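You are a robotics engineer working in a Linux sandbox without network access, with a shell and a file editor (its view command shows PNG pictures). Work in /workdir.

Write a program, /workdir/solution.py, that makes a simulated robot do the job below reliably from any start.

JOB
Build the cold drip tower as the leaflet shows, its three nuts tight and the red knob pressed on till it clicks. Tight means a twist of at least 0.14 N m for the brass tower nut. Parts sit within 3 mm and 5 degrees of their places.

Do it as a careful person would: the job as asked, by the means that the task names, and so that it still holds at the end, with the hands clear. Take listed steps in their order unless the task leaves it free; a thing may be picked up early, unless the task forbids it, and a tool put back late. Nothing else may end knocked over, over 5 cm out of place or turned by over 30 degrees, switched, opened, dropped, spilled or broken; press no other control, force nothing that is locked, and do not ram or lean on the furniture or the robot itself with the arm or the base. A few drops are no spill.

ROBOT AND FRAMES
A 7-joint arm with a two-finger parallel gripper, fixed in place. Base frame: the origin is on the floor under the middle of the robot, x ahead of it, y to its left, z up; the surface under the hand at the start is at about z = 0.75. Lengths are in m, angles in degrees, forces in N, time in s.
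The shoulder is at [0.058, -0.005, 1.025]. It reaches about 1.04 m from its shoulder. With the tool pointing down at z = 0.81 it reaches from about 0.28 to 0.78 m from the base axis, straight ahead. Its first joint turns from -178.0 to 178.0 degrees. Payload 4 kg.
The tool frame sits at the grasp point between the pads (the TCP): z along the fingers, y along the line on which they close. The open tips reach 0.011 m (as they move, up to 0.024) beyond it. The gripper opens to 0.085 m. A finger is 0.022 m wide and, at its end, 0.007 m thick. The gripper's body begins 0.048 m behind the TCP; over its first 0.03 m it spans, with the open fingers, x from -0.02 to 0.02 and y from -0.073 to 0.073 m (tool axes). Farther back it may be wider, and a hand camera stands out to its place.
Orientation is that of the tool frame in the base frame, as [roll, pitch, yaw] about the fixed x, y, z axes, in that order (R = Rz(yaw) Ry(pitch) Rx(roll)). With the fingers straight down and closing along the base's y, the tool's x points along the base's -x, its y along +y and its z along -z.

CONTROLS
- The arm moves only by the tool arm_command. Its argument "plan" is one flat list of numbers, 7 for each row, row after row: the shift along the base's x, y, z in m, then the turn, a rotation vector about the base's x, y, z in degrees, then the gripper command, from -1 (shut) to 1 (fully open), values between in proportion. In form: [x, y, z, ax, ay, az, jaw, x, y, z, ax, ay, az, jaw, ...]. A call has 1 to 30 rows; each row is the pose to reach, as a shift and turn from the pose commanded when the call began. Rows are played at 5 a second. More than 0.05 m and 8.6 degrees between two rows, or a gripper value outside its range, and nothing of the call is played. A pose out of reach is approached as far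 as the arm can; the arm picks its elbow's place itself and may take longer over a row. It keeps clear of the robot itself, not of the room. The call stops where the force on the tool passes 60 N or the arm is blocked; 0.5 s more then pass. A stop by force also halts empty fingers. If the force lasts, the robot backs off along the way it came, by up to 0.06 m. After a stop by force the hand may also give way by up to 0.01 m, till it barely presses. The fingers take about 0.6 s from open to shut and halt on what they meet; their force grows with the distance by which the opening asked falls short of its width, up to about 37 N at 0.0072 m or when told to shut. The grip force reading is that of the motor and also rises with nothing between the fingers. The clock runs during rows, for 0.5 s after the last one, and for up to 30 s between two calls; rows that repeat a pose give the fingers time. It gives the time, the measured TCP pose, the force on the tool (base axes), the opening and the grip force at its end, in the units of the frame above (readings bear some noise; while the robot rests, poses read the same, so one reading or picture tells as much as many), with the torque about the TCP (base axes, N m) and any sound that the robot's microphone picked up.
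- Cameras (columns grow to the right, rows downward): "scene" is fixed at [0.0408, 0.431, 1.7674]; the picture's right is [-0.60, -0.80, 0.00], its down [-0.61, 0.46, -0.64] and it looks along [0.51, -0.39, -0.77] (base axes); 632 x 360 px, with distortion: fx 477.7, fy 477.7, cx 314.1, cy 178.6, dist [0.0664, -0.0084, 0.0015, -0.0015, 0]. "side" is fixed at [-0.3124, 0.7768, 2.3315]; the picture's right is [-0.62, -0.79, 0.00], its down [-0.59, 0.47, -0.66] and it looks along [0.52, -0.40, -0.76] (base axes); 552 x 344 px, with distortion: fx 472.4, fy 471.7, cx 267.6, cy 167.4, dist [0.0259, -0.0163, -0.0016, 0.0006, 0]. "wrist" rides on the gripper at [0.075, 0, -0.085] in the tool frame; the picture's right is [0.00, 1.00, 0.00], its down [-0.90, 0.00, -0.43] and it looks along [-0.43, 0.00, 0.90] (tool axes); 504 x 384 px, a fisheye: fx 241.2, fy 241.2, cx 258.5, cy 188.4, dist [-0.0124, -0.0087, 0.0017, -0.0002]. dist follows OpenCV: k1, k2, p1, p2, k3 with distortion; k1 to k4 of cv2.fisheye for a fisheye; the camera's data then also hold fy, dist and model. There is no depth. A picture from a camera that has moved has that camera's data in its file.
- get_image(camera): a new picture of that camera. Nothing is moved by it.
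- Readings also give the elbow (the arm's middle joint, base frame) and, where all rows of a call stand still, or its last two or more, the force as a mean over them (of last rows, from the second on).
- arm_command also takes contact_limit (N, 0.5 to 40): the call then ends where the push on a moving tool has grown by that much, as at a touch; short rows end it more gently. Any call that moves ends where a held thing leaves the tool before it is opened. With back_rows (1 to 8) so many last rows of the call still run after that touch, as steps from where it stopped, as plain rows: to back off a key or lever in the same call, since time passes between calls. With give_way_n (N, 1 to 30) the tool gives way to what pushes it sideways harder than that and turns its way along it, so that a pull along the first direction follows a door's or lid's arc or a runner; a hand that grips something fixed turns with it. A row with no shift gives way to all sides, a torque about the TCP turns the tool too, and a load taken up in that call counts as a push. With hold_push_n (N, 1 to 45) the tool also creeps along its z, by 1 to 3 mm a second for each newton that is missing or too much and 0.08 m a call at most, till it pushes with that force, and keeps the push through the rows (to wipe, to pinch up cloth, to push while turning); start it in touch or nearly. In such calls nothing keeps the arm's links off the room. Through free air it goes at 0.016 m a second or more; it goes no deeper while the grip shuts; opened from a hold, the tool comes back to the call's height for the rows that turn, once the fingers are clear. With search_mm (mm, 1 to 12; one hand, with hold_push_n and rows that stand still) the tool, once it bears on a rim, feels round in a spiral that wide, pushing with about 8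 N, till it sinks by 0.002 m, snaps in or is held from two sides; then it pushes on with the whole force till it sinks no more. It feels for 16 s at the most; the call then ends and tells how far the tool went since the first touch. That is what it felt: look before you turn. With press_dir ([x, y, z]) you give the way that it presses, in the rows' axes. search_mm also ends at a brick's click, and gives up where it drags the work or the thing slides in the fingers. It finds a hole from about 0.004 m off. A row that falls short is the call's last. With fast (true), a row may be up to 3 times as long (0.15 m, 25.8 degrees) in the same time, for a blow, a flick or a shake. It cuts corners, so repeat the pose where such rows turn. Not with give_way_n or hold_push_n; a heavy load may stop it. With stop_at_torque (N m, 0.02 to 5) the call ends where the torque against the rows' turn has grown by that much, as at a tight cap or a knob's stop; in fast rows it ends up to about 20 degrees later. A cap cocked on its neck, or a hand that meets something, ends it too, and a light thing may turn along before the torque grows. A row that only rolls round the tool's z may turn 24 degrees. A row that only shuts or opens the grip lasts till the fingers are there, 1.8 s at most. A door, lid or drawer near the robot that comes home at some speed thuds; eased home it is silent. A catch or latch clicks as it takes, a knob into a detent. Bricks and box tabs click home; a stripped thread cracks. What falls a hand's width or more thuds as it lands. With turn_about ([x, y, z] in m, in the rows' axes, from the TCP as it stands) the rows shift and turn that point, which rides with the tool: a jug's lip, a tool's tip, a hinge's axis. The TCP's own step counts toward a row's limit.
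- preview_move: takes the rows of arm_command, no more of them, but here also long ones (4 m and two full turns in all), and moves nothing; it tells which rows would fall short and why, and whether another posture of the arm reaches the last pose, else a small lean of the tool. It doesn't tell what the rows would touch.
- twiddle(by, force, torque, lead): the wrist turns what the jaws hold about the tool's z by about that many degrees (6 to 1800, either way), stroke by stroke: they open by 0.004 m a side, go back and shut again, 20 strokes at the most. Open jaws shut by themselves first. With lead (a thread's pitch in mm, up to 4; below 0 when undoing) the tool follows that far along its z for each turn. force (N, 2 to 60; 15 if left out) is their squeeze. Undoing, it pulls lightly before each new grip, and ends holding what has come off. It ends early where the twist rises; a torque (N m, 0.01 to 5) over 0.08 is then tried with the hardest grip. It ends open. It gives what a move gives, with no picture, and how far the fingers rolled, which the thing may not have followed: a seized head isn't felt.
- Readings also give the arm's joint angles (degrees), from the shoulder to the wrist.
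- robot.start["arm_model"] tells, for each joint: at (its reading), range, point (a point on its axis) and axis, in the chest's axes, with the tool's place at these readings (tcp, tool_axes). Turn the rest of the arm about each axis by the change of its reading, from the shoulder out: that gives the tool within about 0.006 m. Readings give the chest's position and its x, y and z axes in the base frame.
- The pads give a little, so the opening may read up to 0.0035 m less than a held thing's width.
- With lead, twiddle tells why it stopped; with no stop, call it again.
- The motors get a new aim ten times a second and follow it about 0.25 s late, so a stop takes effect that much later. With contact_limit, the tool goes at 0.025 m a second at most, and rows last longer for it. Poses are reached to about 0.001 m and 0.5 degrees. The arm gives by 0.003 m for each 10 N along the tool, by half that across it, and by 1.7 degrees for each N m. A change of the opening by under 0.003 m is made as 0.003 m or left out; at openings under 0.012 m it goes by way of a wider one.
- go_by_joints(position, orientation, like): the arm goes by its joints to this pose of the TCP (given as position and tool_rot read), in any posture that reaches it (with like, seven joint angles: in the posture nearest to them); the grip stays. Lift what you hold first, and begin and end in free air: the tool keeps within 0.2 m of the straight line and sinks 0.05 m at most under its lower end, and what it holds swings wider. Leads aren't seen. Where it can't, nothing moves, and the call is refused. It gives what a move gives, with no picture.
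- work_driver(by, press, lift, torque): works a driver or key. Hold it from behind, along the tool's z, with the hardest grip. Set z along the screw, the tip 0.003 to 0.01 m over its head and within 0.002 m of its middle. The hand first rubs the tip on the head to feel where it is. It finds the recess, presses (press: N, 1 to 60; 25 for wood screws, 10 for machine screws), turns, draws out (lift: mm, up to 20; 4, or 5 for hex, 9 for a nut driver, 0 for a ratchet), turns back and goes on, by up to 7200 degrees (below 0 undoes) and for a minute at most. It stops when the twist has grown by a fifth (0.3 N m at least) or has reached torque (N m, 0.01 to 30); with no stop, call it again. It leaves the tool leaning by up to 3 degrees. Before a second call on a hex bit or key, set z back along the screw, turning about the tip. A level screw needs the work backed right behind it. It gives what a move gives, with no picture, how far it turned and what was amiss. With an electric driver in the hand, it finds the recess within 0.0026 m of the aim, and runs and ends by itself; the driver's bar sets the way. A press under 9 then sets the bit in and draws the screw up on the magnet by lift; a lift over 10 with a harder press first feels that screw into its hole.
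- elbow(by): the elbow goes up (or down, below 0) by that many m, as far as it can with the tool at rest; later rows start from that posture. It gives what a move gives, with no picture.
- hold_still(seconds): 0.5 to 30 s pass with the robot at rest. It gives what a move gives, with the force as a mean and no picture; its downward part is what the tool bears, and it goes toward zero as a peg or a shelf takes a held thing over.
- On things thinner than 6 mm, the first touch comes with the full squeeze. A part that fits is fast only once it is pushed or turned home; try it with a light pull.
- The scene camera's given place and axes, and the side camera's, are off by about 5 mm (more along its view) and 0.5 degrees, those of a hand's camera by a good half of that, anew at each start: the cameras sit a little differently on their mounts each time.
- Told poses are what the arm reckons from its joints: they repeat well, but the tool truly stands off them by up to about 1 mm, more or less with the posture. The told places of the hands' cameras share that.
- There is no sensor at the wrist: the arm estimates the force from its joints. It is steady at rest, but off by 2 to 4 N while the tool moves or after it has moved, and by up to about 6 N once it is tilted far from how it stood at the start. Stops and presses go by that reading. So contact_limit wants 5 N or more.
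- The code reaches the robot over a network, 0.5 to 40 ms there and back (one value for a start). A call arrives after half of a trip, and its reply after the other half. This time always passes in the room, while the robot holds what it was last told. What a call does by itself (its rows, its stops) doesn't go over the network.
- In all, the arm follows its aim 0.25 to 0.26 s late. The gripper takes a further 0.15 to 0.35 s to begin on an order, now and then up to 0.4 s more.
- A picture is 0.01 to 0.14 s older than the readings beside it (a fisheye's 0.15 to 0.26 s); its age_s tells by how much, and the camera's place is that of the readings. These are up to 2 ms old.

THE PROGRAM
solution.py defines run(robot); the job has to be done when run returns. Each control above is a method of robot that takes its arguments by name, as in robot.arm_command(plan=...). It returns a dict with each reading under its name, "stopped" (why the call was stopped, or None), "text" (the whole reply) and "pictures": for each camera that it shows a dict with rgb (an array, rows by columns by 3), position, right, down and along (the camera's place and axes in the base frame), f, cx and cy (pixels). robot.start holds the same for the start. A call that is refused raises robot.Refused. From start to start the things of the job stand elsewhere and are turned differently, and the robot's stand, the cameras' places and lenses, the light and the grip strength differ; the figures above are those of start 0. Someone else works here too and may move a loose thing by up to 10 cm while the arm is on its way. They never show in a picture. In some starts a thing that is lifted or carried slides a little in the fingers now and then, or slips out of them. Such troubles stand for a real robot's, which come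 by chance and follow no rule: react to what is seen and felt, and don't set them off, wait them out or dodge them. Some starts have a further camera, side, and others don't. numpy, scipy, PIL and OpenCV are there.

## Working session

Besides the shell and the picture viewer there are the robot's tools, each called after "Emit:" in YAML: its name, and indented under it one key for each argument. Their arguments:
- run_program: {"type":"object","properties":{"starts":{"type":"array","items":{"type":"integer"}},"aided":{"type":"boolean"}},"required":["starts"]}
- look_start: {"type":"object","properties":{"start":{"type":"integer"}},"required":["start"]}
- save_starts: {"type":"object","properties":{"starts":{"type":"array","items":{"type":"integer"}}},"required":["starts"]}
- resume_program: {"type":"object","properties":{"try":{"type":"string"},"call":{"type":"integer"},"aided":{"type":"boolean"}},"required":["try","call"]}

Start 0 reads:
clock: 0.0
position: [0.3997, -0.2818, 1.0796]
tool_rot: [180.0, 0.1, 180.0]
ft_force: [0.0, 0.0, 0.0]
moment: [0.0, 0.0, 0.0]
opening: 0.0851
grasp_force: 0.1
joint angles: [-23.4, 18.2, 23.6, 79.5, -7.3, 83.7, -133.3]
elbow: [0.1809, -0.059, 1.4241]
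chest position: [0.0, 0.0001, 1.0248]
chest axes: [[1.0, 0.0, 0.0], [0.0, 1.0, 0.0], [0.0, 0.0, 1.0]]
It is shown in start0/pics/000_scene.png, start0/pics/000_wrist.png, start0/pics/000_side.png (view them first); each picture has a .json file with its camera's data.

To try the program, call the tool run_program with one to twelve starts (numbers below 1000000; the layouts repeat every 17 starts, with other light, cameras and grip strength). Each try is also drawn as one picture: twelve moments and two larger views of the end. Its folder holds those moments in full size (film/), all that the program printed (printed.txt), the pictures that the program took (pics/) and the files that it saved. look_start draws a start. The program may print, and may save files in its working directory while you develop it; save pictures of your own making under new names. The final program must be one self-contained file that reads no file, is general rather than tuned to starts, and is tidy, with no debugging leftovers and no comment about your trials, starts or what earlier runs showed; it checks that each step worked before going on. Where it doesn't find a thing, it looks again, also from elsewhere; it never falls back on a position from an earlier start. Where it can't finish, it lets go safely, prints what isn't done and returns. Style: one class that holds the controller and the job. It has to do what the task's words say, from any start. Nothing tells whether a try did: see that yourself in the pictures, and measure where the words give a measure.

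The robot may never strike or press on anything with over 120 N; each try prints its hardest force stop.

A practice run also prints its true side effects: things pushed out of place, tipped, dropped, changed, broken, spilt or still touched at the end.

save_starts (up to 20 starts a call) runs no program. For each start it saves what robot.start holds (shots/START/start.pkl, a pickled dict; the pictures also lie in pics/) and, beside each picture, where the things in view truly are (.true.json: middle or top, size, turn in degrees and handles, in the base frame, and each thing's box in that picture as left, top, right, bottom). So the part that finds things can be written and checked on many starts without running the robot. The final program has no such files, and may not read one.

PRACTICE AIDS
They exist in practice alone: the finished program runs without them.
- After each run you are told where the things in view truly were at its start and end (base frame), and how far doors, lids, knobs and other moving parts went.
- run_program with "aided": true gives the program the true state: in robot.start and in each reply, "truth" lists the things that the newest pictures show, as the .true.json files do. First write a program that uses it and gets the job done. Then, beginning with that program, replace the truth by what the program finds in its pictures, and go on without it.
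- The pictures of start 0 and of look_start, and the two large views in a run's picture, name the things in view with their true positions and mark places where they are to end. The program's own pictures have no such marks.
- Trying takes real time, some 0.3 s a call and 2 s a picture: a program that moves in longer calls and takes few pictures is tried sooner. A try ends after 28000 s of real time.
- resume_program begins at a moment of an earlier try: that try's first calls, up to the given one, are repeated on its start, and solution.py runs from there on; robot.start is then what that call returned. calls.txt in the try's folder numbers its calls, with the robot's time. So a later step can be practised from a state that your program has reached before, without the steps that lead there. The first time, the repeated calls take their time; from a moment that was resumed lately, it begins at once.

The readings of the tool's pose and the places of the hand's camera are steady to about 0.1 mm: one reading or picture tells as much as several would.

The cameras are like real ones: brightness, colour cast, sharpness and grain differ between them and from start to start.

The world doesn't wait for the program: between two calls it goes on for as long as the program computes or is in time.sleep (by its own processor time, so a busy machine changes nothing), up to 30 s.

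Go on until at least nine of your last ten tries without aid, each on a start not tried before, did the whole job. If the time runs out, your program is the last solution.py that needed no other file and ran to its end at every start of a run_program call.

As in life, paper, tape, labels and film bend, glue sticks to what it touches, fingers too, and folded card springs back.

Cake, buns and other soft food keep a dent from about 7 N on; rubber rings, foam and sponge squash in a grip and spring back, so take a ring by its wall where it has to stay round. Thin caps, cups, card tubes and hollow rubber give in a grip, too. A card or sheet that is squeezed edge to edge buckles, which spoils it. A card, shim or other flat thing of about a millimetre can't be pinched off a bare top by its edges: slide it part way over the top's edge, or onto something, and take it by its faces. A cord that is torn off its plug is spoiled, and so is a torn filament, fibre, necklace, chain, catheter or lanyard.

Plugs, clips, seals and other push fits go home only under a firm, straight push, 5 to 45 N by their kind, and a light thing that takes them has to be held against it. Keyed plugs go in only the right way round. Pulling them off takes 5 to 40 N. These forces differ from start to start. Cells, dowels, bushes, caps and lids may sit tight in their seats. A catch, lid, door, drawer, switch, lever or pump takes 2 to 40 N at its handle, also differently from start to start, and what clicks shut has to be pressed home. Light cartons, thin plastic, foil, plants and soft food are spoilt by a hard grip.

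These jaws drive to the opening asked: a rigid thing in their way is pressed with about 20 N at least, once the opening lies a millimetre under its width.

```bash
cd /workdir; ls -laR . | head -50; nproc; free -g; python3 -c "import cv2, numpy, scipy; print(cv2.__version__, numpy.__version__, scipy.__version__)"
```

```text
.:
total 16
drwxr-xr-x  4 agent agent 4096 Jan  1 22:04 .
drwxr-xr-x 22 root  root  4096 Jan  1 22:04 ..
drwxr-xr-x  2 agent agent 4096 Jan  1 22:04 pics
drwxr-xr-x  3 agent agent 4096 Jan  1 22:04 start0

./pics:
total 8
drwxr-xr-x 2 agent agent 4096 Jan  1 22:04 .
drwxr-xr-x 4 agent agent 4096 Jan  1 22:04 ..

./start0:
total 12
drwxr-xr-x 3 agent agent 4096 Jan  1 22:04 .
drwxr-xr-x 4 agent agent 4096 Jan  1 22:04 ..
drwxr-xr-x 2 agent agent 4096 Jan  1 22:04 pics

./start0/pics:
total 940
drwxr-xr-x 2 agent agent   4096 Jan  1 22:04 .
drwxr-xr-x 3 agent agent   4096 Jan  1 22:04 ..
-rw-r--r-- 1 agent agent    275 Jan  1  1970 000_scene.json
-rw-r--r-- 1 agent agent 369607 Jan  1  1970 000_scene.png
-rw-r--r-- 1 agent agent    279 Jan  1  1970 000_side.json
-rw-r--r-- 1 agent agent 285665 Jan  1  1970 000_side.png
-rw-r--r-- 1 agent agent    275 Jan  1  1970 000_wrist.json
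-rw-r--r-- 1 agent agent 278859 Jan  1  1970 000_wrist.png
2
               total        used        free      shared  buff/cache   available
Mem:               3           0           3           0           0           3
Swap:              0           0           0
4.12.0 2.3.5 1.16.1
```

View /workdir/start0/pics/000_scene.png

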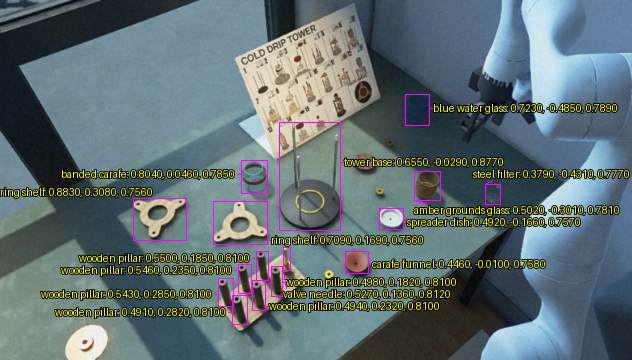

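View /workdir/start0/pics/000_wrist.png

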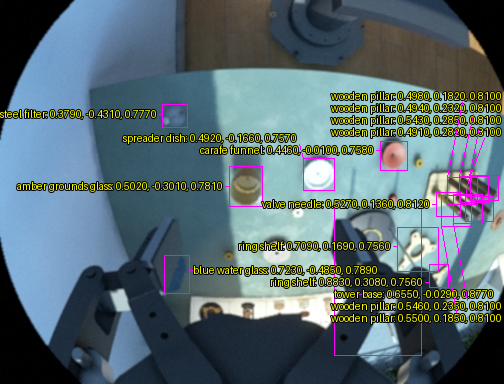

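View /workdir/start0/pics/000_side.png

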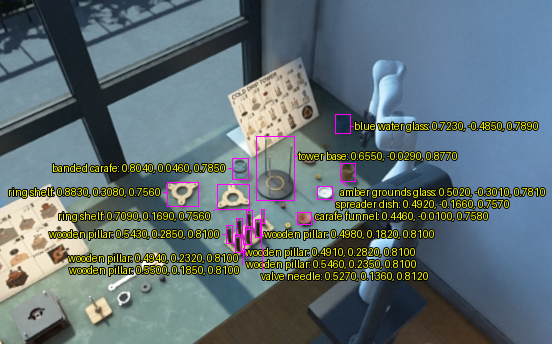

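Emit:
save_starts:
  starts: [0,1,2,3,4,5,6,7,8,9,10,11,12,13,14,15,16]

```text
shots/0: start.pkl, pics/000_scene.true.json, pics/000_wrist.true.json, pics/000_side.true.json
shots/1: start.pkl, pics/000_scene.true.json, pics/000_wrist.true.json, pics/000_side.true.json
shots/2: start.pkl, pics/000_scene.true.json, pics/000_wrist.true.json, pics/000_side.true.json
shots/3: start.pkl, pics/000_scene.true.json, pics/000_wrist.true.json, pics/000_side.true.json
shots/4: start.pkl, pics/000_scene.true.json, pics/000_wrist.true.json, pics/000_side.true.json
shots/5: start.pkl, pics/000_scene.true.json, pics/000_wrist.true.json, pics/000_side.true.json
shots/6: start.pkl, pics/000_scene.true.json, pics/000_wrist.true.json, pics/000_side.true.json
shots/7: start.pkl, pics/000_scene.true.json, pics/000_wrist.true.json, pics/000_side.true.json
shots/8: start.pkl, pics/000_scene.true.json, pics/000_wrist.true.json, pics/000_side.true.json
shots/9: start.pkl, pics/000_scene.true.json, pics/000_wrist.true.json, pics/000_side.true.json
shots/10: start.pkl, pics/000_scene.true.json, pics/000_wrist.true.json, pics/000_side.true.json
shots/11: start.pkl, pics/000_scene.true.json, pics/000_wrist.true.json, pics/000_side.true.json
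shots/12: start.pkl, pics/000_scene.true.json, pics/000_wrist.true.json, pics/000_side.true.json
shots/13: start.pkl, pics/000_scene.true.json, pics/000_wrist.true.json, pics/000_side.true.json
shots/14: start.pkl, pics/000_scene.true.json, pics/000_wrist.true.json, pics/000_side.true.json
shots/15: start.pkl, pics/000_scene.true.json, pics/000_wrist.true.json, pics/000_side.true.json
shots/16: start.pkl, pics/000_scene.true.json, pics/000_wrist.true.json, pics/000_side.true.json
```

```bash
cd /workdir; cat start0/pics/*.json
```

```text
{"position": [0.0408, 0.431, 1.7674], "right": [-0.603, -0.7978, 0.0], "down": [-0.6106, 0.4615, -0.6435], "along": [0.5134, -0.388, -0.7654], "f": 477.7, "cx": 314.1, "cy": 178.6, "fy": 477.7, "dist": [0.0664, -0.0084, 0.0015, -0.0015, 0], "model": "radial", "age_s": 0.031}{"position": [-0.3124, 0.7768, 2.3315], "right": [-0.6161, -0.7876, 0.0], "down": [-0.5949, 0.4654, -0.6554], "along": [0.5162, -0.4038, -0.7553], "f": 472.4, "cx": 267.6, "cy": 167.4, "fy": 471.7, "dist": [0.0259, -0.0163, -0.0016, 0.0006, 0], "model": "radial", "age_s": 0.049}{"position": [0.3244, -0.2812, 1.1651], "right": [0.0013, 1.0, -0.0006], "down": [0.9022, -0.001, 0.4314], "along": [0.4314, -0.0012, -0.9022], "f": 241.2, "cx": 258.5, "cy": 188.4, "fy": 241.2, "dist": [-0.0124, -0.0087, 0.0017, -0.0002], "model": "fisheye", "age_s": 0.212}
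```

```bash
cd /workdir; ls shots/0 shots/0/pics; cat shots/0/pics/000_scene.true.json; echo; python3 -c "
import pickle
d=pickle.load(open('shots/0/start.pkl','rb'))
for k,v in d.items():
    if k=='pictures':
        for c,p in v.items(): print(c,{a:(b if a!='rgb' else b.shape) for a,b in p.items()})
    else: print(k,v)
"
```

```text
shots/0:
pics
start.pkl

shots/0/pics:
000_scene.json
000_scene.png
000_scene.true.json
000_side.json
000_side.png
000_side.true.json
000_wrist.json
000_wrist.png
000_wrist.true.json
{"time_s": 0.0, "things": [{"name": "tower base", "centre": [0.655, -0.029, 0.877], "size": [0.16, 0.16, 0.254], "yaw": -90.0, "tilt": 0, "foot_top_z": [0.75, 1.004], "box": [279, 122, 340, 230]}, {"name": "wooden pillar", "centre": [0.491, 0.282, 0.81], "size": [0.018, 0.018, 0.1], "yaw": -86.0, "tilt": 0, "foot_top_z": [0.76, 0.86], "box": [232, 295, 247, 324]}, {"name": "wooden pillar", "centre": [0.543, 0.285, 0.81], "size": [0.018, 0.018, 0.1], "yaw": -86.0, "tilt": 0, "foot_top_z": [0.76, 0.86], "box": [218, 278, 233, 306]}, {"name": "wooden pillar", "centre": [0.494, 0.232, 0.81], "size": [0.018, 0.018, 0.1], "yaw": -86.0, "tilt": 0, "foot_top_z": [0.76, 0.86], "box": [252, 280, 265, 310]}, {"name": "ring shelf", "centre": [0.709, 0.169, 0.756], "size": [0.133, 0.119, 0.012], "yaw": 1.0, "tilt": 0, "foot_top_z": [0.75, 0.762], "box": [213, 201, 267, 244]}, {"name": "wooden pillar", "centre": [0.546, 0.235, 0.81], "size": [0.018, 0.018, 0.1], "yaw": -86.0, "tilt": 0, "foot_top_z": [0.76, 0.86], "box": [238, 264, 251, 293]}, {"name": "wooden pillar", "centre": [0.498, 0.182, 0.81], "size": [0.018, 0.018, 0.1], "yaw": -86.0, "tilt": 0, "foot_top_z": [0.76, 0.86], "box": [271, 266, 282, 296]}, {"name": "wooden pillar", "centre": [0.55, 0.185, 0.81], "size":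 [0.018, 0.018, 0.1], "yaw": -86.0, "tilt": 0, "foot_top_z": [0.76, 0.86], "box": [256, 251, 268, 280]}, {"name": "ring shelf", "centre": [0.883, 0.308, 0.756], "size": [0.133, 0.119, 0.012], "yaw": -63.0, "tilt": 0, "foot_top_z": [0.75, 0.762], "box": [133, 198, 186, 240]}, {"name": "banded carafe", "centre": [0.804, 0.046, 0.785], "size": [0.064, 0.062, 0.07], "yaw": 158.0, "tilt": 0, "foot_top_z": [0.75, 0.82], "box": [241, 160, 267, 193]}, {"name": "carafe funnel", "centre": [0.446, -0.01, 0.758], "size": [0.056, 0.056, 0.017], "yaw": 152.0, "tilt": 0, "foot_top_z": [0.75, 0.767], "box": [345, 251, 368, 273]}, {"name": "amber grounds glass", "centre": [0.502, -0.301, 0.781], "size": [0.056, 0.055, 0.062], "yaw": -12.0, "tilt": 0, "foot_top_z": [0.75, 0.812], "box": [414, 171, 440, 200]}, {"name": "steel filter", "centre": [0.379, -0.431, 0.777], "size": [0.039, 0.039, 0.054], "yaw": -137.0, "tilt": 0, "foot_top_z": [0.75, 0.804], "box": [485, 184, 500, 204]}, {"name": "spreader dish", "centre": [0.492, -0.166, 0.757], "size": [0.06, 0.06, 0.014], "yaw": -172.0, "tilt": 0, "foot_top_z": [0.75, 0.764], "box": [379, 208, 403, 229]}, {"name": "blue water glass", "centre": [0.723, -0.485, 0.789], "size": [0.064, 0.062, 0.078], "yaw": 110.0, "tilt": 0, "foot_top_z": [0.75, 0.828], "box": [405, 94, 429, 125]}, {"name": "valve needle", "centre": [0.527, 0.136, 0.812], "size": [0.013, 0.013, 0.1], "yaw": -86.0, "tilt": 0, "foot_top_z": [0.762, 0.862], "box": [283, 247, 290, 270]}]}
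stopped None
text clock: 0.0
position: [0.3997, -0.2818, 1.0796]
tool_rot: [180.0, 0.1, 180.0]
ft_force: [0.0, 0.0, 0.0]
moment: [0.0, 0.0, 0.0]
opening: 0.0851
grasp_force: 0.1
joint angles: [-23.4, 18.2, 23.6, 79.5, -7.3, 83.7, -133.3]
elbow: [0.1809, -0.059, 1.4241]
chest position: [0.0, 0.0001, 1.0248]
chest axes: [[1.0, 0.0, 0.0], [0.0, 1.0, 0.0], [0.0, 0.0, 1.0]]
clock 0.0
position [0.3997, -0.2818, 1.0796]
tool_rot [180.0, 0.1, 180.0]
ft_force [0.0, 0.0, 0.0]
moment [0.0, 0.0, 0.0]
opening 0.0851
grasp_force 0.1
joint angles [-23.4, 18.2, 23.6, 79.5, -7.3, 83.7, -133.3]
elbow [0.1809, -0.059, 1.4241]
chest position [0.0, 0.0001, 1.0248]
chest axes [[1.0, 0.0, 0.0], [0.0, 1.0, 0.0], [0.0, 0.0, 1.0]]
scene {'position': array([0.0408, 0.431 , 1.7674]), 'right': array([-0.603 , -0.7978,  0.    ]), 'down': array([-0.6106,  0.4615, -0.6435]), 'along': array([ 0.5134, -0.388 , -0.7654]), 'f': 477.7, 'cx': 314.1, 'cy': 178.6, 'fy': 477.7, 'dist': array([ 0.0664, -0.0084,  0.0015, -0.0015,  0.    ]), 'model': 'radial', 'age_s': 0.031, 'rgb': (360, 632, 3)}
wrist {'position': array([ 0.3244, -0.2812,  1.1651]), 'right': array([ 1.3e-03,  1.0e+00, -6.0e-04]), 'down': array([ 0.9022, -0.001 ,  0.4314]), 'along': array([ 0.4314, -0.0012, -0.9022]), 'f': 241.2, 'cx': 258.5, 'cy': 188.4, 'fy': 241.2, 'dist': array([-0.0124, -0.0087,  0.0017, -0.0002]), 'model': 'fisheye', 'age_s': 0.212, 'rgb': (384, 504, 3)}
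side {'position': array([-0.3124,  0.7768,  2.3315]), 'right': array([-0.6161, -0.7876,  0.    ]), 'down': array([-0.5949,  0.4654, -0.6554]), 'along': array([ 0.5162, -0.4038, -0.7553]), 'f': 472.4, 'cx': 267.6, 'cy': 167.4, 'fy': 471.7, 'dist': array([ 0.0259, -0.0163, -0.0016,  0.0006,  0.    ]), 'model': 'radial', 'age_s': 0.049, 'rgb': (344, 552, 3)}
arm_model {'at': [-23.38, 18.21, 23.64, 79.47, -7.26, 83.74, -133.3], 'range': [[-175.0, 175.0], [-126.0, 126.0], [-175.0, 175.0], [2.0, 145.0], [-175.0, 175.0], [-117.0, 117.0], [-175.0, 175.0]], 'point': [[0.06, 0.0, -0.1284], [0.0579, -0.0049, 0.0], [0.1157, -0.0369, 0.1998], [0.1806, -0.0586, 0.3989], [0.3271, -0.2051, 0.3756], [0.3994, -0.2817, 0.3642], [0.3997, -0.2816, 0.1967]], 'axis': [[0.0, 0.0, 1.0], [0.3968, 0.9179, 0.0], [-0.2869, 0.124, -0.9499], [0.7132, 0.6897, -0.1253], [-0.6813, 0.724, 0.1078], [0.7283, 0.6853, 0.0004], [-0.0011, 0.0006, 1.0]], 'slides': [False, False, False, False, False, False, False], 'tcp': [0.3999, -0.2817, 0.0547], 'tool_axes': [[-1.0, 0.0008, -0.0011], [0.0008, 1.0, -0.0006], [0.0011, -0.0006, -1.0]]}
```

```bash
cd /workdir; mkdir -p tmp; python3 -c "
import cv2
for c in ['scene','wrist','side']:
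    im=cv2.imread(f'shots/0/pics/000_{c}.png')
    cv2.imwrite(f'tmp/s0_{c}.png',cv2.resize(im,None,fx=3,fy=3,interpolation=cv2.INTER_CUBIC))
"
```

```text
(no output)
```

View /workdir/tmp/s0_scene.png

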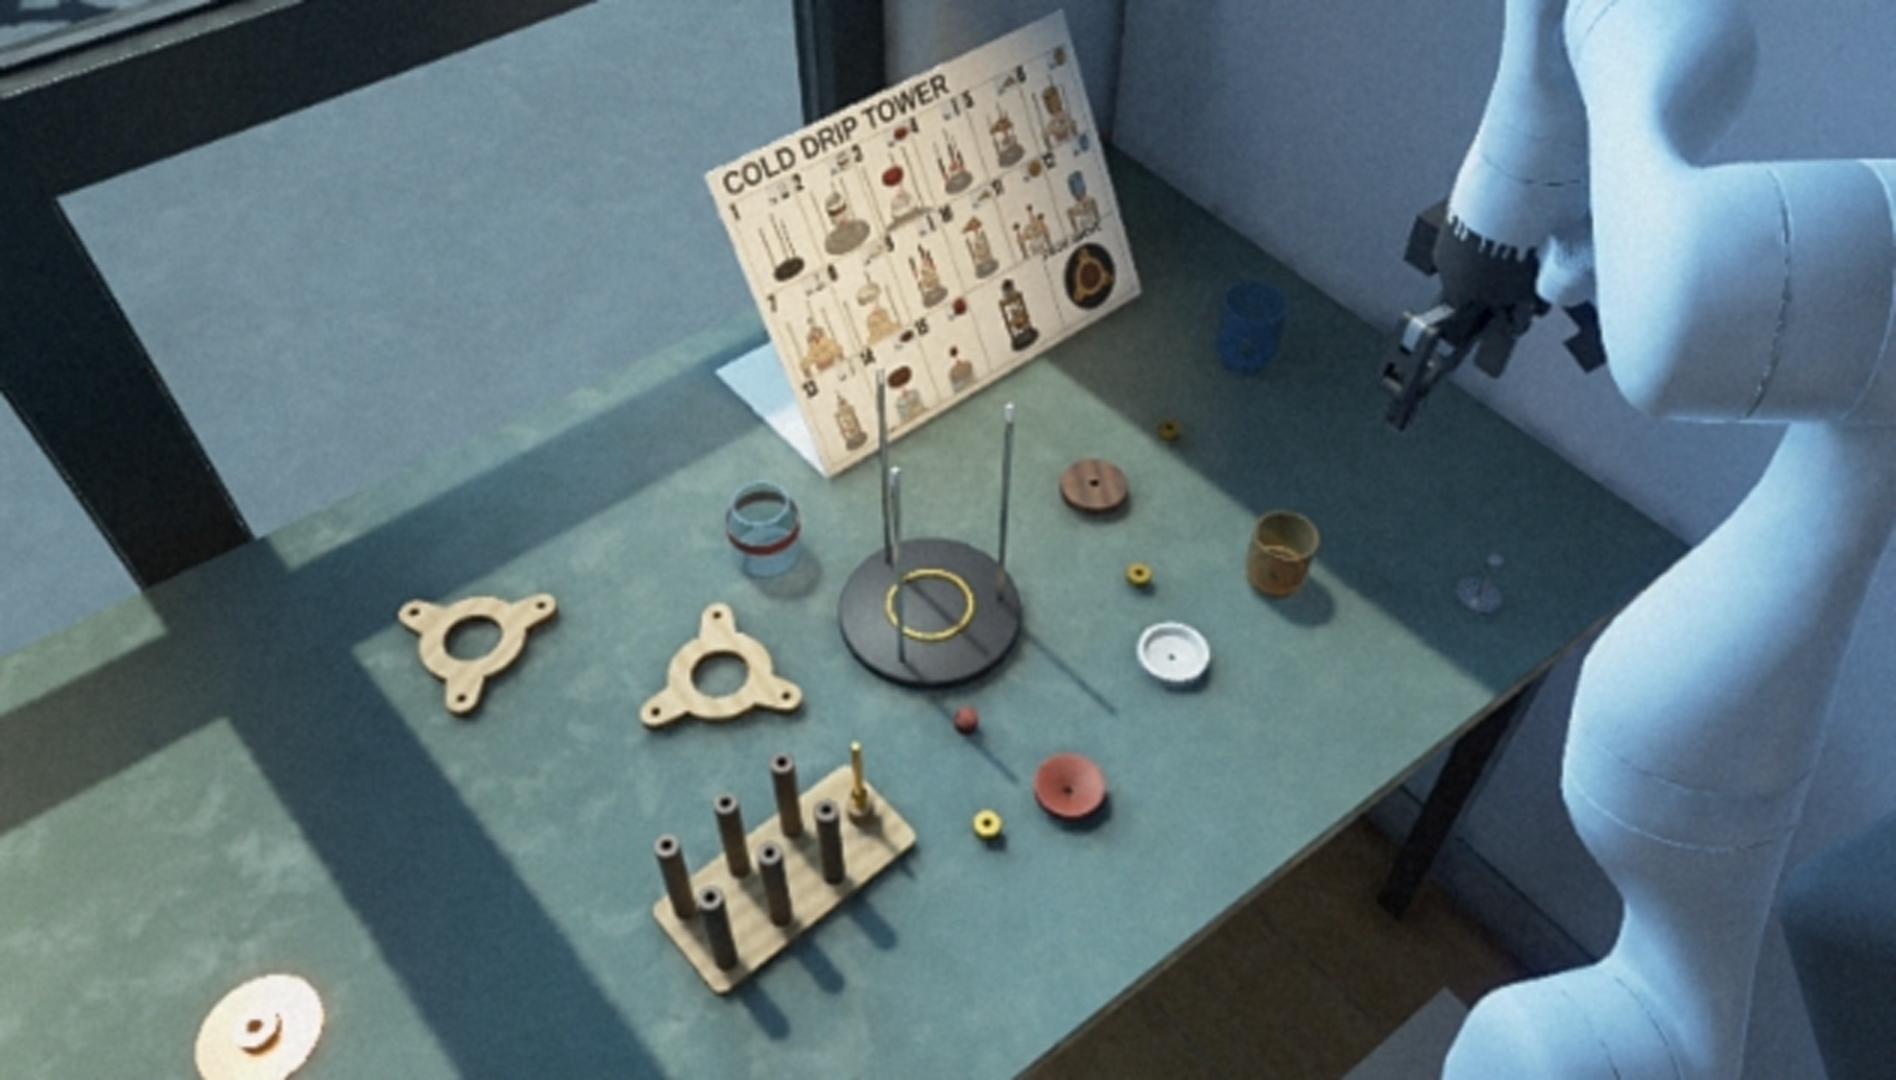

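View /workdir/tmp/s0_wrist.png

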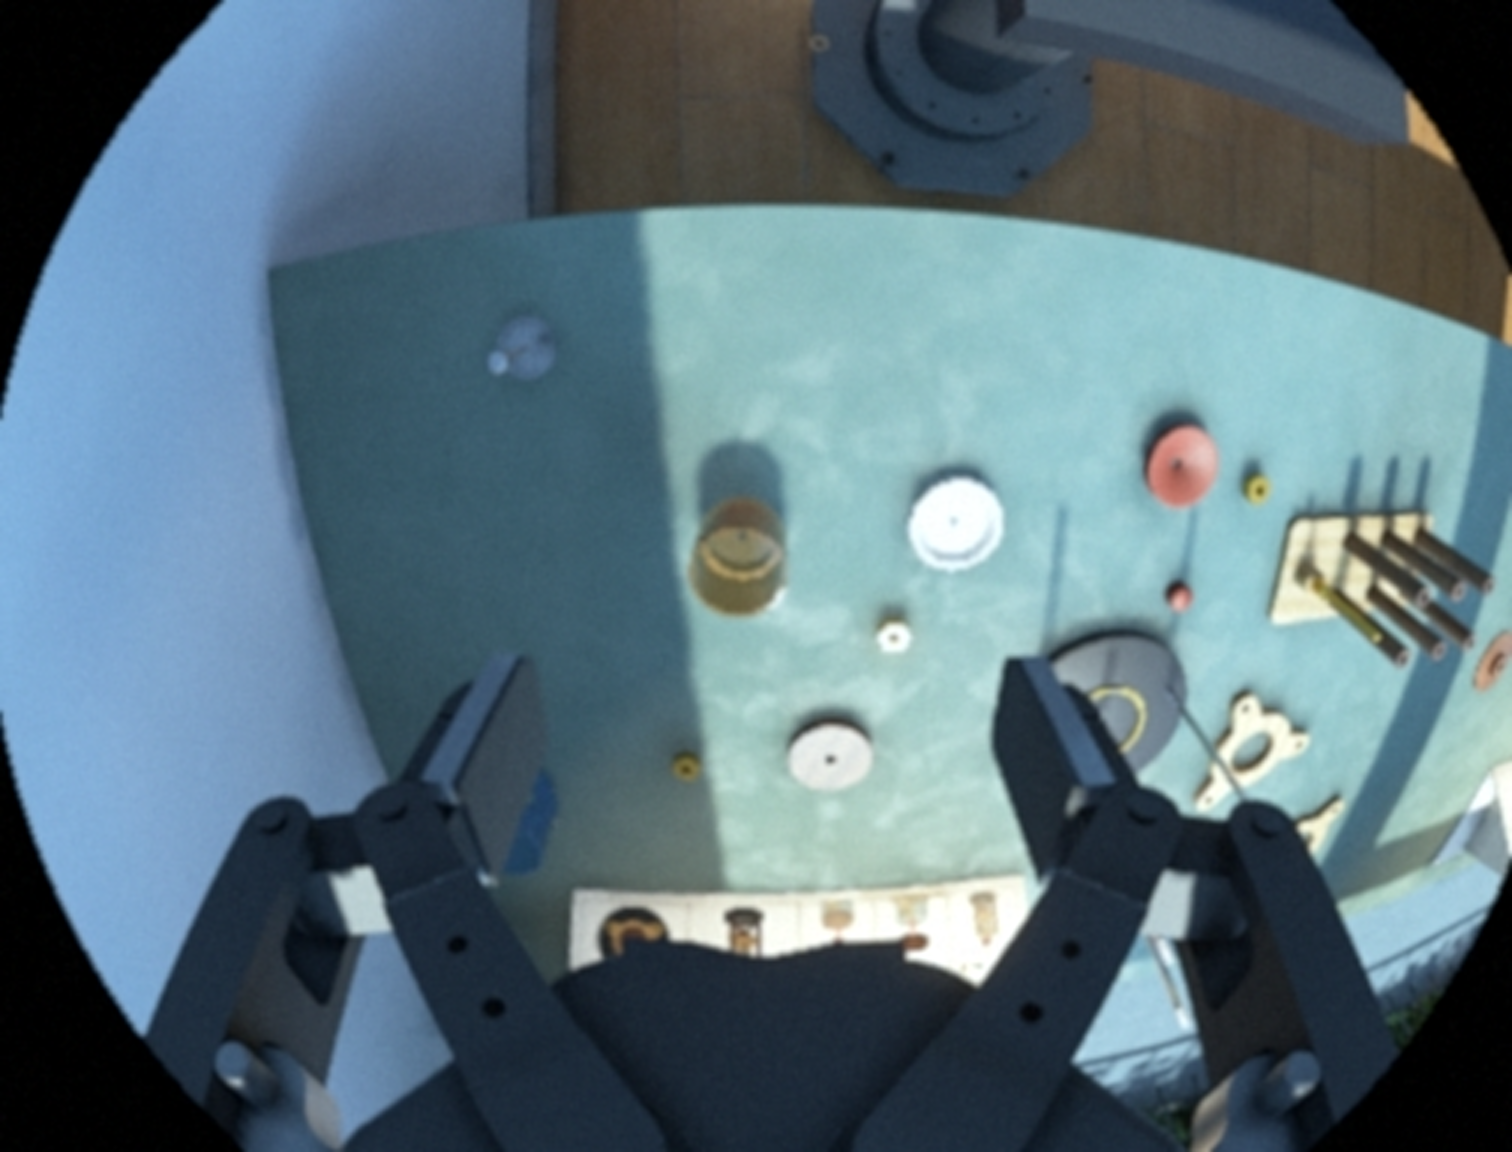

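```bash
cd /workdir; python3 -c "
import cv2, numpy as np
ims=[cv2.imread(f'shots/{i}/pics/000_scene.png') for i in range(17)]
print([im.shape for im in ims])
ims=[cv2.resize(im,(632,360)) for im in ims]
ims.append(np.zeros_like(ims[0]))
for k in range(2):
    cv2.imwrite(f'tmp/all{k}.png',np.vstack([np.hstack(ims[k*9+r*3:k*9+r*3+3]) for r in range(3)]))
"
python3 -c "
import json,pickle
for i in range(17):
    d=pickle.load(open(f'shots/{i}/start.pkl','rb'))
    print('==',i,d['position'],d['joint angles'],d['chest position'],list(d['pictures']), d['pictures']['scene']['position'], d['pictures']['wrist']['f'], d['pictures']['wrist']['rgb'].shape)
    seen={}
    for c in ['scene','side','wrist']:
        try: t=json.load(open(f'shots/{i}/pics/000_{c}.true.json'))
        except: continue
        for th in t['things']:
            seen[(th['name'],tuple(th['centre']))]=th
    for k,th in sorted(seen.items()):
        if 'pillar' in k[0]: continue
        print('  ',th['name'],th['centre'],th['size'],th['yaw'], {a:b for a,b in th.items() if a not in ('name','centre','size','yaw','box','foot_top_z','tilt')})
"
```

```text
[(360, 632, 3), (360, 632, 3), (360, 632, 3), (360, 632, 3), (360, 632, 3), (360, 632, 3), (360, 632, 3), (360, 632, 3), (360, 632, 3), (360, 632, 3), (360, 632, 3), (360, 632, 3), (360, 632, 3), (360, 632, 3), (360, 632, 3), (360, 632, 3), (360, 632, 3)]
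== 0 [0.3997, -0.2818, 1.0796] [-23.4, 18.2, 23.6, 79.5, -7.3, 83.7, -133.3] [0.0, 0.0001, 1.0248] ['scene', 'wrist', 'side'] [0.0408 0.431  1.7674] 241.2 (384, 504, 3)
   amber grounds glass [0.502, -0.301, 0.781] [0.056, 0.055, 0.062] -12.0 {}
   banded carafe [0.804, 0.046, 0.785] [0.064, 0.062, 0.07] 158.0 {}
   blue water glass [0.723, -0.485, 0.789] [0.064, 0.062, 0.078] 110.0 {}
   carafe funnel [0.446, -0.01, 0.758] [0.056, 0.056, 0.017] 152.0 {}
   ring shelf [0.709, 0.169, 0.756] [0.133, 0.119, 0.012] 1.0 {}
   ring shelf [0.883, 0.308, 0.756] [0.133, 0.119, 0.012] -63.0 {}
   spreader dish [0.492, -0.166, 0.757] [0.06, 0.06, 0.014] -172.0 {}
   steel filter [0.379, -0.431, 0.777] [0.039, 0.039, 0.054] -137.0 {}
   tower base [0.655, -0.029, 0.877] [0.16, 0.16, 0.254] -90.0 {}
   valve needle [0.527, 0.136, 0.812] [0.013, 0.013, 0.1] -86.0 {}
== 1 [0.0548, -0.4564, 1.0008] [-90.6, 22.3, 0.3, 87.0, -0.1, 70.7, -89.1] [-0.0001, -0.0001, 1.0249] ['scene', 'wrist', 'side'] [0.8413 0.5851 1.7043] 241.2 (384, 504, 3)
   amber grounds glass [0.197, -0.344, 0.781] [0.056, 0.055, 0.062] 110.0 {}
   banded carafe [0.591, -0.329, 0.785] [0.064, 0.062, 0.07] -173.0 {}
   blue water glass [-0.046, -0.575, 0.789] [0.064, 0.062, 0.078] -129.0 {}
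   carafe funnel [0.103, -0.537, 0.758] [0.056, 0.056, 0.017] 0.0 {}
   ring shelf [0.648, -0.103, 0.756] [0.133, 0.119, 0.012] 121.0 {}
   ring shelf [0.751, -0.413, 0.756] [0.133, 0.119, 0.012] 118.0 {}
   spreader dish [0.236, -0.477, 0.757] [0.06, 0.06, 0.014] -180.0 {}
   steel filter [0.184, -0.805, 0.777] [0.039, 0.039, 0.054] 146.0 {}
   tower base [0.412, -0.451, 0.877] [0.16, 0.16, 0.254] -137.0 {}
   valve needle [0.386, -0.236, 0.812] [0.013, 0.013, 0.1] -154.0 {}
== 2 [0.4982, -0.0912, 1.0032] [18.1, 24.6, 44.4, 89.6, -17.7, 73.2, -151.1] [0.0002, -0.0002, 1.0246] ['scene', 'wrist', 'side'] [0.878  0.6824 1.5211] 241.2 (384, 504, 3)
   amber grounds glass [0.722, -0.182, 0.781] [0.056, 0.055, 0.062] 13.0 {}
   banded carafe [0.425, -0.127, 0.785] [0.064, 0.062, 0.07] -85.0 {}
   blue water glass [0.674, -0.452, 0.789] [0.064, 0.062, 0.078] -4.0 {}
   carafe funnel [0.567, -0.035, 0.758] [0.056, 0.056, 0.017] 65.0 {}
   ring shelf [0.589, 0.352, 0.756] [0.133, 0.119, 0.012] 4.0 {}
   ring shelf [0.833, 0.229, 0.756] [0.133, 0.119, 0.012] 171.0 {}
   spreader dish [0.461, -0.462, 0.757] [0.06, 0.06, 0.014] 90.0 {}
   steel filter [0.454, -0.377, 0.777] [0.039, 0.039, 0.054] -158.0 {}
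   tower base [0.747, 0.028, 0.877] [0.16, 0.16, 0.254] -111.0 {}
   valve needle [0.55, 0.09, 0.812] [0.013, 0.013, 0.1] -75.0 {}
== 3 [0.4584, -0.0338, 1.0361] [123.7, -50.3, 76.2, 94.4, 48.9, 97.7, 134.0] [0.0, -0.0, 1.0248] ['scene', 'wrist', 'side'] [ 0.967  -0.0035  1.6604] 241.2 (384, 504, 3)
   amber grounds glass [0.237, -0.584, 0.781] [0.056, 0.055, 0.062] 2.0 {}
   banded carafe [0.31, -0.245, 0.785] [0.064, 0.062, 0.07] 167.0 {}
   blue water glass [0.188, -0.818, 0.789] [0.064, 0.062, 0.078] 36.0 {}
   carafe funnel [0.221, -0.337, 0.758] [0.056, 0.056, 0.017] 75.0 {}
   ring shelf [0.686, -0.351, 0.756] [0.133, 0.119, 0.012] 118.0 {}
   ring shelf [0.808, -0.222, 0.756] [0.133, 0.119, 0.012] -49.0 {}
   spreader dish [0.155, -0.636, 0.757] [0.06, 0.06, 0.014] -134.0 {}
   steel filter [0.322, -0.627, 0.777] [0.039, 0.039, 0.054] 22.0 {}
   tower base [0.478, -0.418, 0.877] [0.16, 0.16, 0.254] -127.0 {}
   valve needle [0.426, -0.153, 0.812] [0.013, 0.013, 0.1] -172.0 {}
== 4 [0.3516, -0.2965, 1.0962] [-44.4, 14.1, 1.7, 80.9, -0.4, 85.0, -133.9] [-0.0, -0.0001, 1.0249] ['scene', 'wrist', 'side'] [-0.3104 -0.3284  1.6732] 241.2 (384, 504, 3)
   amber grounds glass [0.162, -0.612, 0.781] [0.056, 0.055, 0.062] 35.0 {}
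   banded carafe [0.248, -0.558, 0.785] [0.064, 0.062, 0.07] -149.0 {}
   blue water glass [0.015, -0.639, 0.789] [0.064, 0.062, 0.078] -21.0 {}
   carafe funnel [0.22, -0.434, 0.758] [0.056, 0.056, 0.017] 140.0 {}
   ring shelf [0.456, -0.099, 0.756] [0.133, 0.119, 0.012] 81.0 {}
   ring shelf [0.664, 0.041, 0.756] [0.133, 0.119, 0.012] -68.0 {}
   spreader dish [0.218, -0.705, 0.757] [0.06, 0.06, 0.014] 0.0 {}
   steel filter [0.333, -0.48, 0.777] [0.039, 0.039, 0.054] 61.0 {}
   tower base [0.486, -0.415, 0.877] [0.16, 0.16, 0.254] 48.0 {}
   valve needle [0.535, -0.249, 0.812] [0.013, 0.013, 0.1] -152.0 {}
== 5 [0.4911, -0.1258, 1.0018] [12.8, 24.6, 43.4, 89.4, -17.4, 72.9, -146.9] [-0.0001, 0.0, 1.0248] ['scene', 'wrist', 'side'] [ 1.2182 -0.0095  1.8887] 241.2 (384, 504, 3)
   amber grounds glass [0.195, -0.616, 0.781] [0.056, 0.055, 0.062] 6.0 {}
   banded carafe [0.266, -0.485, 0.785] [0.064, 0.062, 0.07] 23.0 {}
   blue water glass [0.111, -0.848, 0.789] [0.064, 0.062, 0.078] 102.0 {}
   carafe funnel [0.204, -0.742, 0.758] [0.056, 0.056, 0.017] 161.0 {}
   ring shelf [0.659, -0.419, 0.756] [0.133, 0.119, 0.012] -133.0 {}
   ring shelf [0.733, -0.22, 0.756] [0.133, 0.119, 0.012] -42.0 {}
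   spreader dish [0.342, -0.614, 0.757] [0.06, 0.06, 0.014] -4.0 {}
   steel filter [0.048, -0.533, 0.777] [0.039, 0.039, 0.054] -138.0 {}
   tower base [0.414, -0.426, 0.877] [0.16, 0.16, 0.254] 52.0 {}
   valve needle [0.467, -0.267, 0.812] [0.013, 0.013, 0.1] -129.0 {}
== 6 [0.4287, -0.1646, 1.1032] [-0.2, 13.0, 31.5, 82.6, -6.8, 86.3, -148.5] [-0.0001, -0.0002, 1.0248] ['scene', 'wrist', 'side'] [0.0925 0.4973 1.6001] 241.2 (384, 504, 3)
   amber grounds glass [0.726, -0.561, 0.781] [0.056, 0.055, 0.062] 53.0 {}
   banded carafe [0.647, -0.26, 0.785] [0.064, 0.062, 0.07] -26.0 {}
   blue water glass [0.598, -0.602, 0.789] [0.064, 0.062, 0.078] 100.0 {}
   carafe funnel [0.437, -0.176, 0.758] [0.056, 0.056, 0.017] -37.0 {}
   ring shelf [0.78, -0.06, 0.756] [0.133, 0.119, 0.012] 3.0 {}
   ring shelf [0.809, 0.176, 0.756] [0.133, 0.119, 0.012] 26.0 {}
   spreader dish [0.563, -0.376, 0.757] [0.06, 0.06, 0.014] 160.0 {}
   steel filter [0.672, -0.39, 0.777] [0.039, 0.039, 0.054] -91.0 {}
   tower base [0.605, -0.11, 0.877] [0.16, 0.16, 0.254] -90.0 {}
   valve needle [0.498, 0.058, 0.812] [0.013, 0.013, 0.1] -103.0 {}
== 7 [0.3538, -0.2784, 1.104] [-37.2, 12.3, 8.4, 81.8, -1.8, 85.9, -134.4] [0.0, 0.0001, 1.0249] ['scene', 'wrist', 'side'] [0.1758 0.5252 1.4209] 241.2 (384, 504, 3)
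   amber grounds glass [0.029, -0.549, 0.781] [0.056, 0.055, 0.062] 117.0 {}
   banded carafe [0.343, -0.389, 0.785] [0.064, 0.062, 0.07] 117.0 {}
   blue water glass [0.076, -0.723, 0.789] [0.064, 0.062, 0.078] -135.0 {}
   carafe funnel [0.153, -0.613, 0.758] [0.056, 0.056, 0.017] -10.0 {}
   ring shelf [0.607, -0.004, 0.756] [0.133, 0.119, 0.012] -35.0 {}
   ring shelf [0.757, -0.223, 0.756] [0.133, 0.119, 0.012] -116.0 {}
   spreader dish [0.147, -0.408, 0.757] [0.06, 0.06, 0.014] -104.0 {}
   steel filter [0.289, -0.503, 0.777] [0.039, 0.039, 0.054] -89.0 {}
   tower base [0.609, -0.391, 0.877] [0.16, 0.16, 0.254] -42.0 {}
   valve needle [0.403, -0.172, 0.812] [0.013, 0.013, 0.1] -157.0 {}
== 8 [0.384, 0.3436, 1.0253] [41.5, 23.8, -7.7, 80.4, 3.2, 76.1, 130.7] [0.0001, -0.0, 1.0248] ['scene', 'wrist', 'side'] [0.7178 0.7868 1.44  ] 241.2 (384, 504, 3)
   amber grounds glass [0.35, -0.319, 0.781] [0.056, 0.055, 0.062] 64.0 {}
   banded carafe [0.428, -0.016, 0.785] [0.064, 0.062, 0.07] 106.0 {}
   blue water glass [0.715, -0.212, 0.789] [0.064, 0.062, 0.078] 13.0 {}
   carafe funnel [0.587, -0.293, 0.758] [0.056, 0.056, 0.017] 178.0 {}
   ring shelf [0.413, 0.264, 0.756] [0.133, 0.119, 0.012] 87.0 {}
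   ring shelf [0.836, 0.227, 0.756] [0.133, 0.119, 0.012] -138.0 {}
   spreader dish [0.561, -0.452, 0.757] [0.06, 0.06, 0.014] -3.0 {}
   steel filter [0.47, -0.162, 0.777] [0.039, 0.039, 0.054] 177.0 {}
   tower base [0.597, -0.026, 0.877] [0.16, 0.16, 0.254] -84.0 {}
   valve needle [0.568, 0.125, 0.812] [0.013, 0.013, 0.1] -98.0 {}
== 9 [0.4999, -0.0804, 1.0866] [10.0, 19.6, 30.4, 77.2, -9.7, 86.0, -160.4] [0.0001, 0.0002, 1.0249] ['scene', 'wrist', 'side'] [0.8973 0.2483 1.7496] 241.2 (384, 504, 3)
   amber grounds glass [0.552, -0.305, 0.781] [0.056, 0.055, 0.062] 41.0 {}
   banded carafe [0.8, -0.13, 0.785] [0.064, 0.062, 0.07] -118.0 {}
   blue water glass [0.674, -0.527, 0.789] [0.064, 0.062, 0.078] 174.0 {}
   carafe funnel [0.54, -0.556, 0.758] [0.056, 0.056, 0.017] -100.0 {}
   ring shelf [0.401, 0.213, 0.756] [0.133, 0.119, 0.012] -36.0 {}
   ring shelf [0.819, 0.058, 0.756] [0.133, 0.119, 0.012] 163.0 {}
   spreader dish [0.561, -0.662, 0.757] [0.06, 0.06, 0.014] 122.0 {}
   steel filter [0.495, -0.453, 0.777] [0.039, 0.039, 0.054] -174.0 {}
   tower base [0.615, -0.117, 0.877] [0.16, 0.16, 0.254] -81.0 {}
   valve needle [0.594, 0.074, 0.812] [0.013, 0.013, 0.1] -91.0 {}
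== 10 [0.3769, -0.3319, 1.0337] [-44.9, 21.4, 2.4, 82.1, -0.9, 76.6, -132.5] [0.0, 0.0, 1.0249] ['scene', 'wrist', 'side'] [0.6682 0.7248 1.6905] 241.2 (384, 504, 3)
   amber grounds glass [0.326, -0.708, 0.781] [0.056, 0.055, 0.062] -104.0 {}
   banded carafe [0.319, -0.492, 0.785] [0.064, 0.062, 0.07] -124.0 {}
   blue water glass [0.232, -0.767, 0.789] [0.064, 0.062, 0.078] 167.0 {}
   carafe funnel [0.164, -0.629, 0.758] [0.056, 0.056, 0.017] 166.0 {}
   ring shelf [0.697, -0.055, 0.756] [0.133, 0.119, 0.012] 34.0 {}
   ring shelf [0.802, -0.331, 0.756] [0.133, 0.119, 0.012] 0.0 {}
   spreader dish [0.027, -0.639, 0.757] [0.06, 0.06, 0.014] 107.0 {}
   steel filter [0.339, -0.602, 0.777] [0.039, 0.039, 0.054] -121.0 {}
   tower base [0.484, -0.436, 0.877] [0.16, 0.16, 0.254] -128.0 {}
   valve needle [0.481, -0.23, 0.812] [0.013, 0.013, 0.1] -157.0 {}
== 11 [0.0739, -0.3686, 1.1044] [-88.0, 7.6, 0.1, 87.4, 0.0, 85.0, -91.9] [0.0, -0.0, 1.0249] ['scene', 'wrist', 'side'] [0.4763 0.7749 1.7388] 241.2 (384, 504, 3)
   amber grounds glass [0.31, -0.527, 0.781] [0.056, 0.055, 0.062] -135.0 {}
   banded carafe [0.249, -0.43, 0.785] [0.064, 0.062, 0.07] 29.0 {}
   blue water glass [-0.003, -0.476, 0.789] [0.064, 0.062, 0.078] -164.0 {}
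   carafe funnel [0.079, -0.395, 0.758] [0.056, 0.056, 0.017] -70.0 {}
   ring shelf [0.685, -0.375, 0.756] [0.133, 0.119, 0.012] 161.0 {}
   ring shelf [0.779, -0.122, 0.756] [0.133, 0.119, 0.012] 89.0 {}
   spreader dish [0.409, -0.571, 0.757] [0.06, 0.06, 0.014] -98.0 {}
   steel filter [0.203, -0.848, 0.777] [0.039, 0.039, 0.054] -178.0 {}
   tower base [0.344, -0.308, 0.877] [0.16, 0.16, 0.254] -131.0 {}
   valve needle [0.502, -0.261, 0.812] [0.013, 0.013, 0.1] -101.0 {}
== 12 [0.4526, -0.0812, 1.0497] [10.9, 13.7, 29.4, 91.6, -6.9, 76.6, -160.7] [-0.0001, -0.0001, 1.0248] ['scene', 'wrist', 'side'] [-0.3416 -0.258   1.6691] 241.2 (384, 504, 3)
   amber grounds glass [0.118, -0.357, 0.781] [0.056, 0.055, 0.062] 130.0 {}
   banded carafe [0.357, -0.505, 0.785] [0.064, 0.062, 0.07] 86.0 {}
   blue water glass [0.209, -0.764, 0.789] [0.064, 0.062, 0.078] -91.0 {}
   carafe funnel [0.342, -0.3, 0.758] [0.056, 0.056, 0.017] 44.0 {}
   ring shelf [0.476, -0.034, 0.756] [0.133, 0.119, 0.012] 45.0 {}
   ring shelf [0.776, -0.108, 0.756] [0.133, 0.119, 0.012] -14.0 {}
   spreader dish [0.128, -0.549, 0.757] [0.06, 0.06, 0.014] -50.0 {}
   steel filter [0.288, -0.574, 0.777] [0.039, 0.039, 0.054] -110.0 {}
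   tower base [0.647, -0.388, 0.877] [0.16, 0.16, 0.254] 50.0 {}
   valve needle [0.515, -0.289, 0.812] [0.013, 0.013, 0.1] -138.0 {}
== 13 [0.4577, 0.2931, 1.0372] [29.3, 26.7, -11.4, 74.0, 5.1, 79.8, 139.5] [0.0001, 0.0001, 1.0249] ['scene', 'wrist', 'side'] [0.8576 1.0493 1.739 ] 241.2 (384, 504, 3)
   amber grounds glass [0.466, -0.27, 0.781] [0.056, 0.055, 0.062] 125.0 {}
   banded carafe [0.731, -0.12, 0.785] [0.064, 0.062, 0.07] -57.0 {}
   blue water glass [0.696, -0.427, 0.789] [0.064, 0.062, 0.078] -74.0 {}
   carafe funnel [0.564, -0.205, 0.758] [0.056, 0.056, 0.017] -97.0 {}
   ring shelf [0.398, 0.429, 0.756] [0.133, 0.119, 0.012] -98.0 {}
   ring shelf [0.792, 0.229, 0.756] [0.133, 0.119, 0.012] 21.0 {}
   spreader dish [0.573, -0.344, 0.757] [0.06, 0.06, 0.014] 30.0 {}
   steel filter [0.554, -0.483, 0.777] [0.039, 0.039, 0.054] 108.0 {}
   tower base [0.487, -0.002, 0.877] [0.16, 0.16, 0.254] 0.0 {}
   valve needle [0.479, 0.129, 0.812] [0.013, 0.013, 0.1] -78.0 {}
== 14 [0.4205, -0.1649, 1.0861] [4.1, 12.6, 37.1, 87.0, -7.6, 82.9, -146.8] [0.0001, -0.0001, 1.0248] ['scene', 'wrist', 'side'] [-0.3178 -0.2591  1.5809] 241.2 (384, 504, 3)
   amber grounds glass [0.32, -0.291, 0.781] [0.056, 0.055, 0.062] -26.0 {}
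   banded carafe [0.391, -0.229, 0.785] [0.064, 0.062, 0.07] 154.0 {}
   blue water glass [0.283, -0.637, 0.789] [0.064, 0.062, 0.078] -168.0 {}
   carafe funnel [0.377, -0.531, 0.758] [0.056, 0.056, 0.017] -155.0 {}
   ring shelf [0.758, -0.004, 0.756] [0.133, 0.119, 0.012] 148.0 {}
   ring shelf [0.825, -0.363, 0.756] [0.133, 0.119, 0.012] -94.0 {}
   spreader dish [0.199, -0.429, 0.757] [0.06, 0.06, 0.014] -47.0 {}
   steel filter [0.188, -0.602, 0.777] [0.039, 0.039, 0.054] 33.0 {}
   tower base [0.474, -0.409, 0.877] [0.16, 0.16, 0.254] -136.0 {}
   valve needle [0.511, -0.202, 0.812] [0.013, 0.013, 0.1] -155.0 {}
== 15 [0.3181, -0.3322, 1.0414] [-52.3, 16.0, 0.1, 88.4, 0.0, 75.6, -127.6] [-0.0001, -0.0001, 1.0248] ['scene', 'wrist', 'side'] [-0.5478 -0.2617  1.4786] 241.2 (384, 504, 3)
   amber grounds glass [0.071, -0.47, 0.781] [0.056, 0.055, 0.062] 137.0 {}
   banded carafe [0.224, -0.593, 0.785] [0.064, 0.062, 0.07] -62.0 {}
   blue water glass [0.162, -0.694, 0.789] [0.064, 0.062, 0.078] -55.0 {}
   carafe funnel [0.313, -0.26, 0.758] [0.056, 0.056, 0.017] -34.0 {}
   ring shelf [0.543, -0.049, 0.756] [0.133, 0.119, 0.012] 159.0 {}
   ring shelf [0.674, -0.504, 0.756] [0.133, 0.119, 0.012] -29.0 {}
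   spreader dish [0.026, -0.74, 0.757] [0.06, 0.06, 0.014] -13.0 {}
   steel filter [0.046, -0.593, 0.777] [0.039, 0.039, 0.054] 26.0 {}
   tower base [0.385, -0.47, 0.877] [0.16, 0.16, 0.254] -135.0 {}
   valve needle [0.411, -0.309, 0.812] [0.013, 0.013, 0.1] -150.0 {}
== 16 [0.1967, -0.4146, 1.0269] [-70.1, 18.6, 2.6, 87.5, -0.8, 74.0, -107.2] [0.0, -0.0, 1.025] ['scene', 'wrist', 'side'] [0.4177 0.485  1.5635] 241.2 (384, 504, 3)
   amber grounds glass [0.395, -0.563, 0.781] [0.056, 0.055, 0.062] -72.0 {}
   banded carafe [0.148, -0.358, 0.785] [0.064, 0.062, 0.07] 159.0 {}
   blue water glass [0.224, -0.681, 0.789] [0.064, 0.062, 0.078] 133.0 {}
   carafe funnel [0.268, -0.592, 0.758] [0.056, 0.056, 0.017] -164.0 {}
   ring shelf [0.597, 0.062, 0.756] [0.133, 0.119, 0.012] -117.0 {}
   ring shelf [0.749, -0.34, 0.756] [0.133, 0.119, 0.012] -145.0 {}
   spreader dish [0.236, -0.435, 0.757] [0.06, 0.06, 0.014] -170.0 {}
   steel filter [0.238, -0.801, 0.777] [0.039, 0.039, 0.054] 16.0 {}
   tower base [0.463, -0.414, 0.877] [0.16, 0.16, 0.254] -135.0 {}
   valve needle [0.507, -0.245, 0.812] [0.013, 0.013, 0.1] -162.0 {}
```

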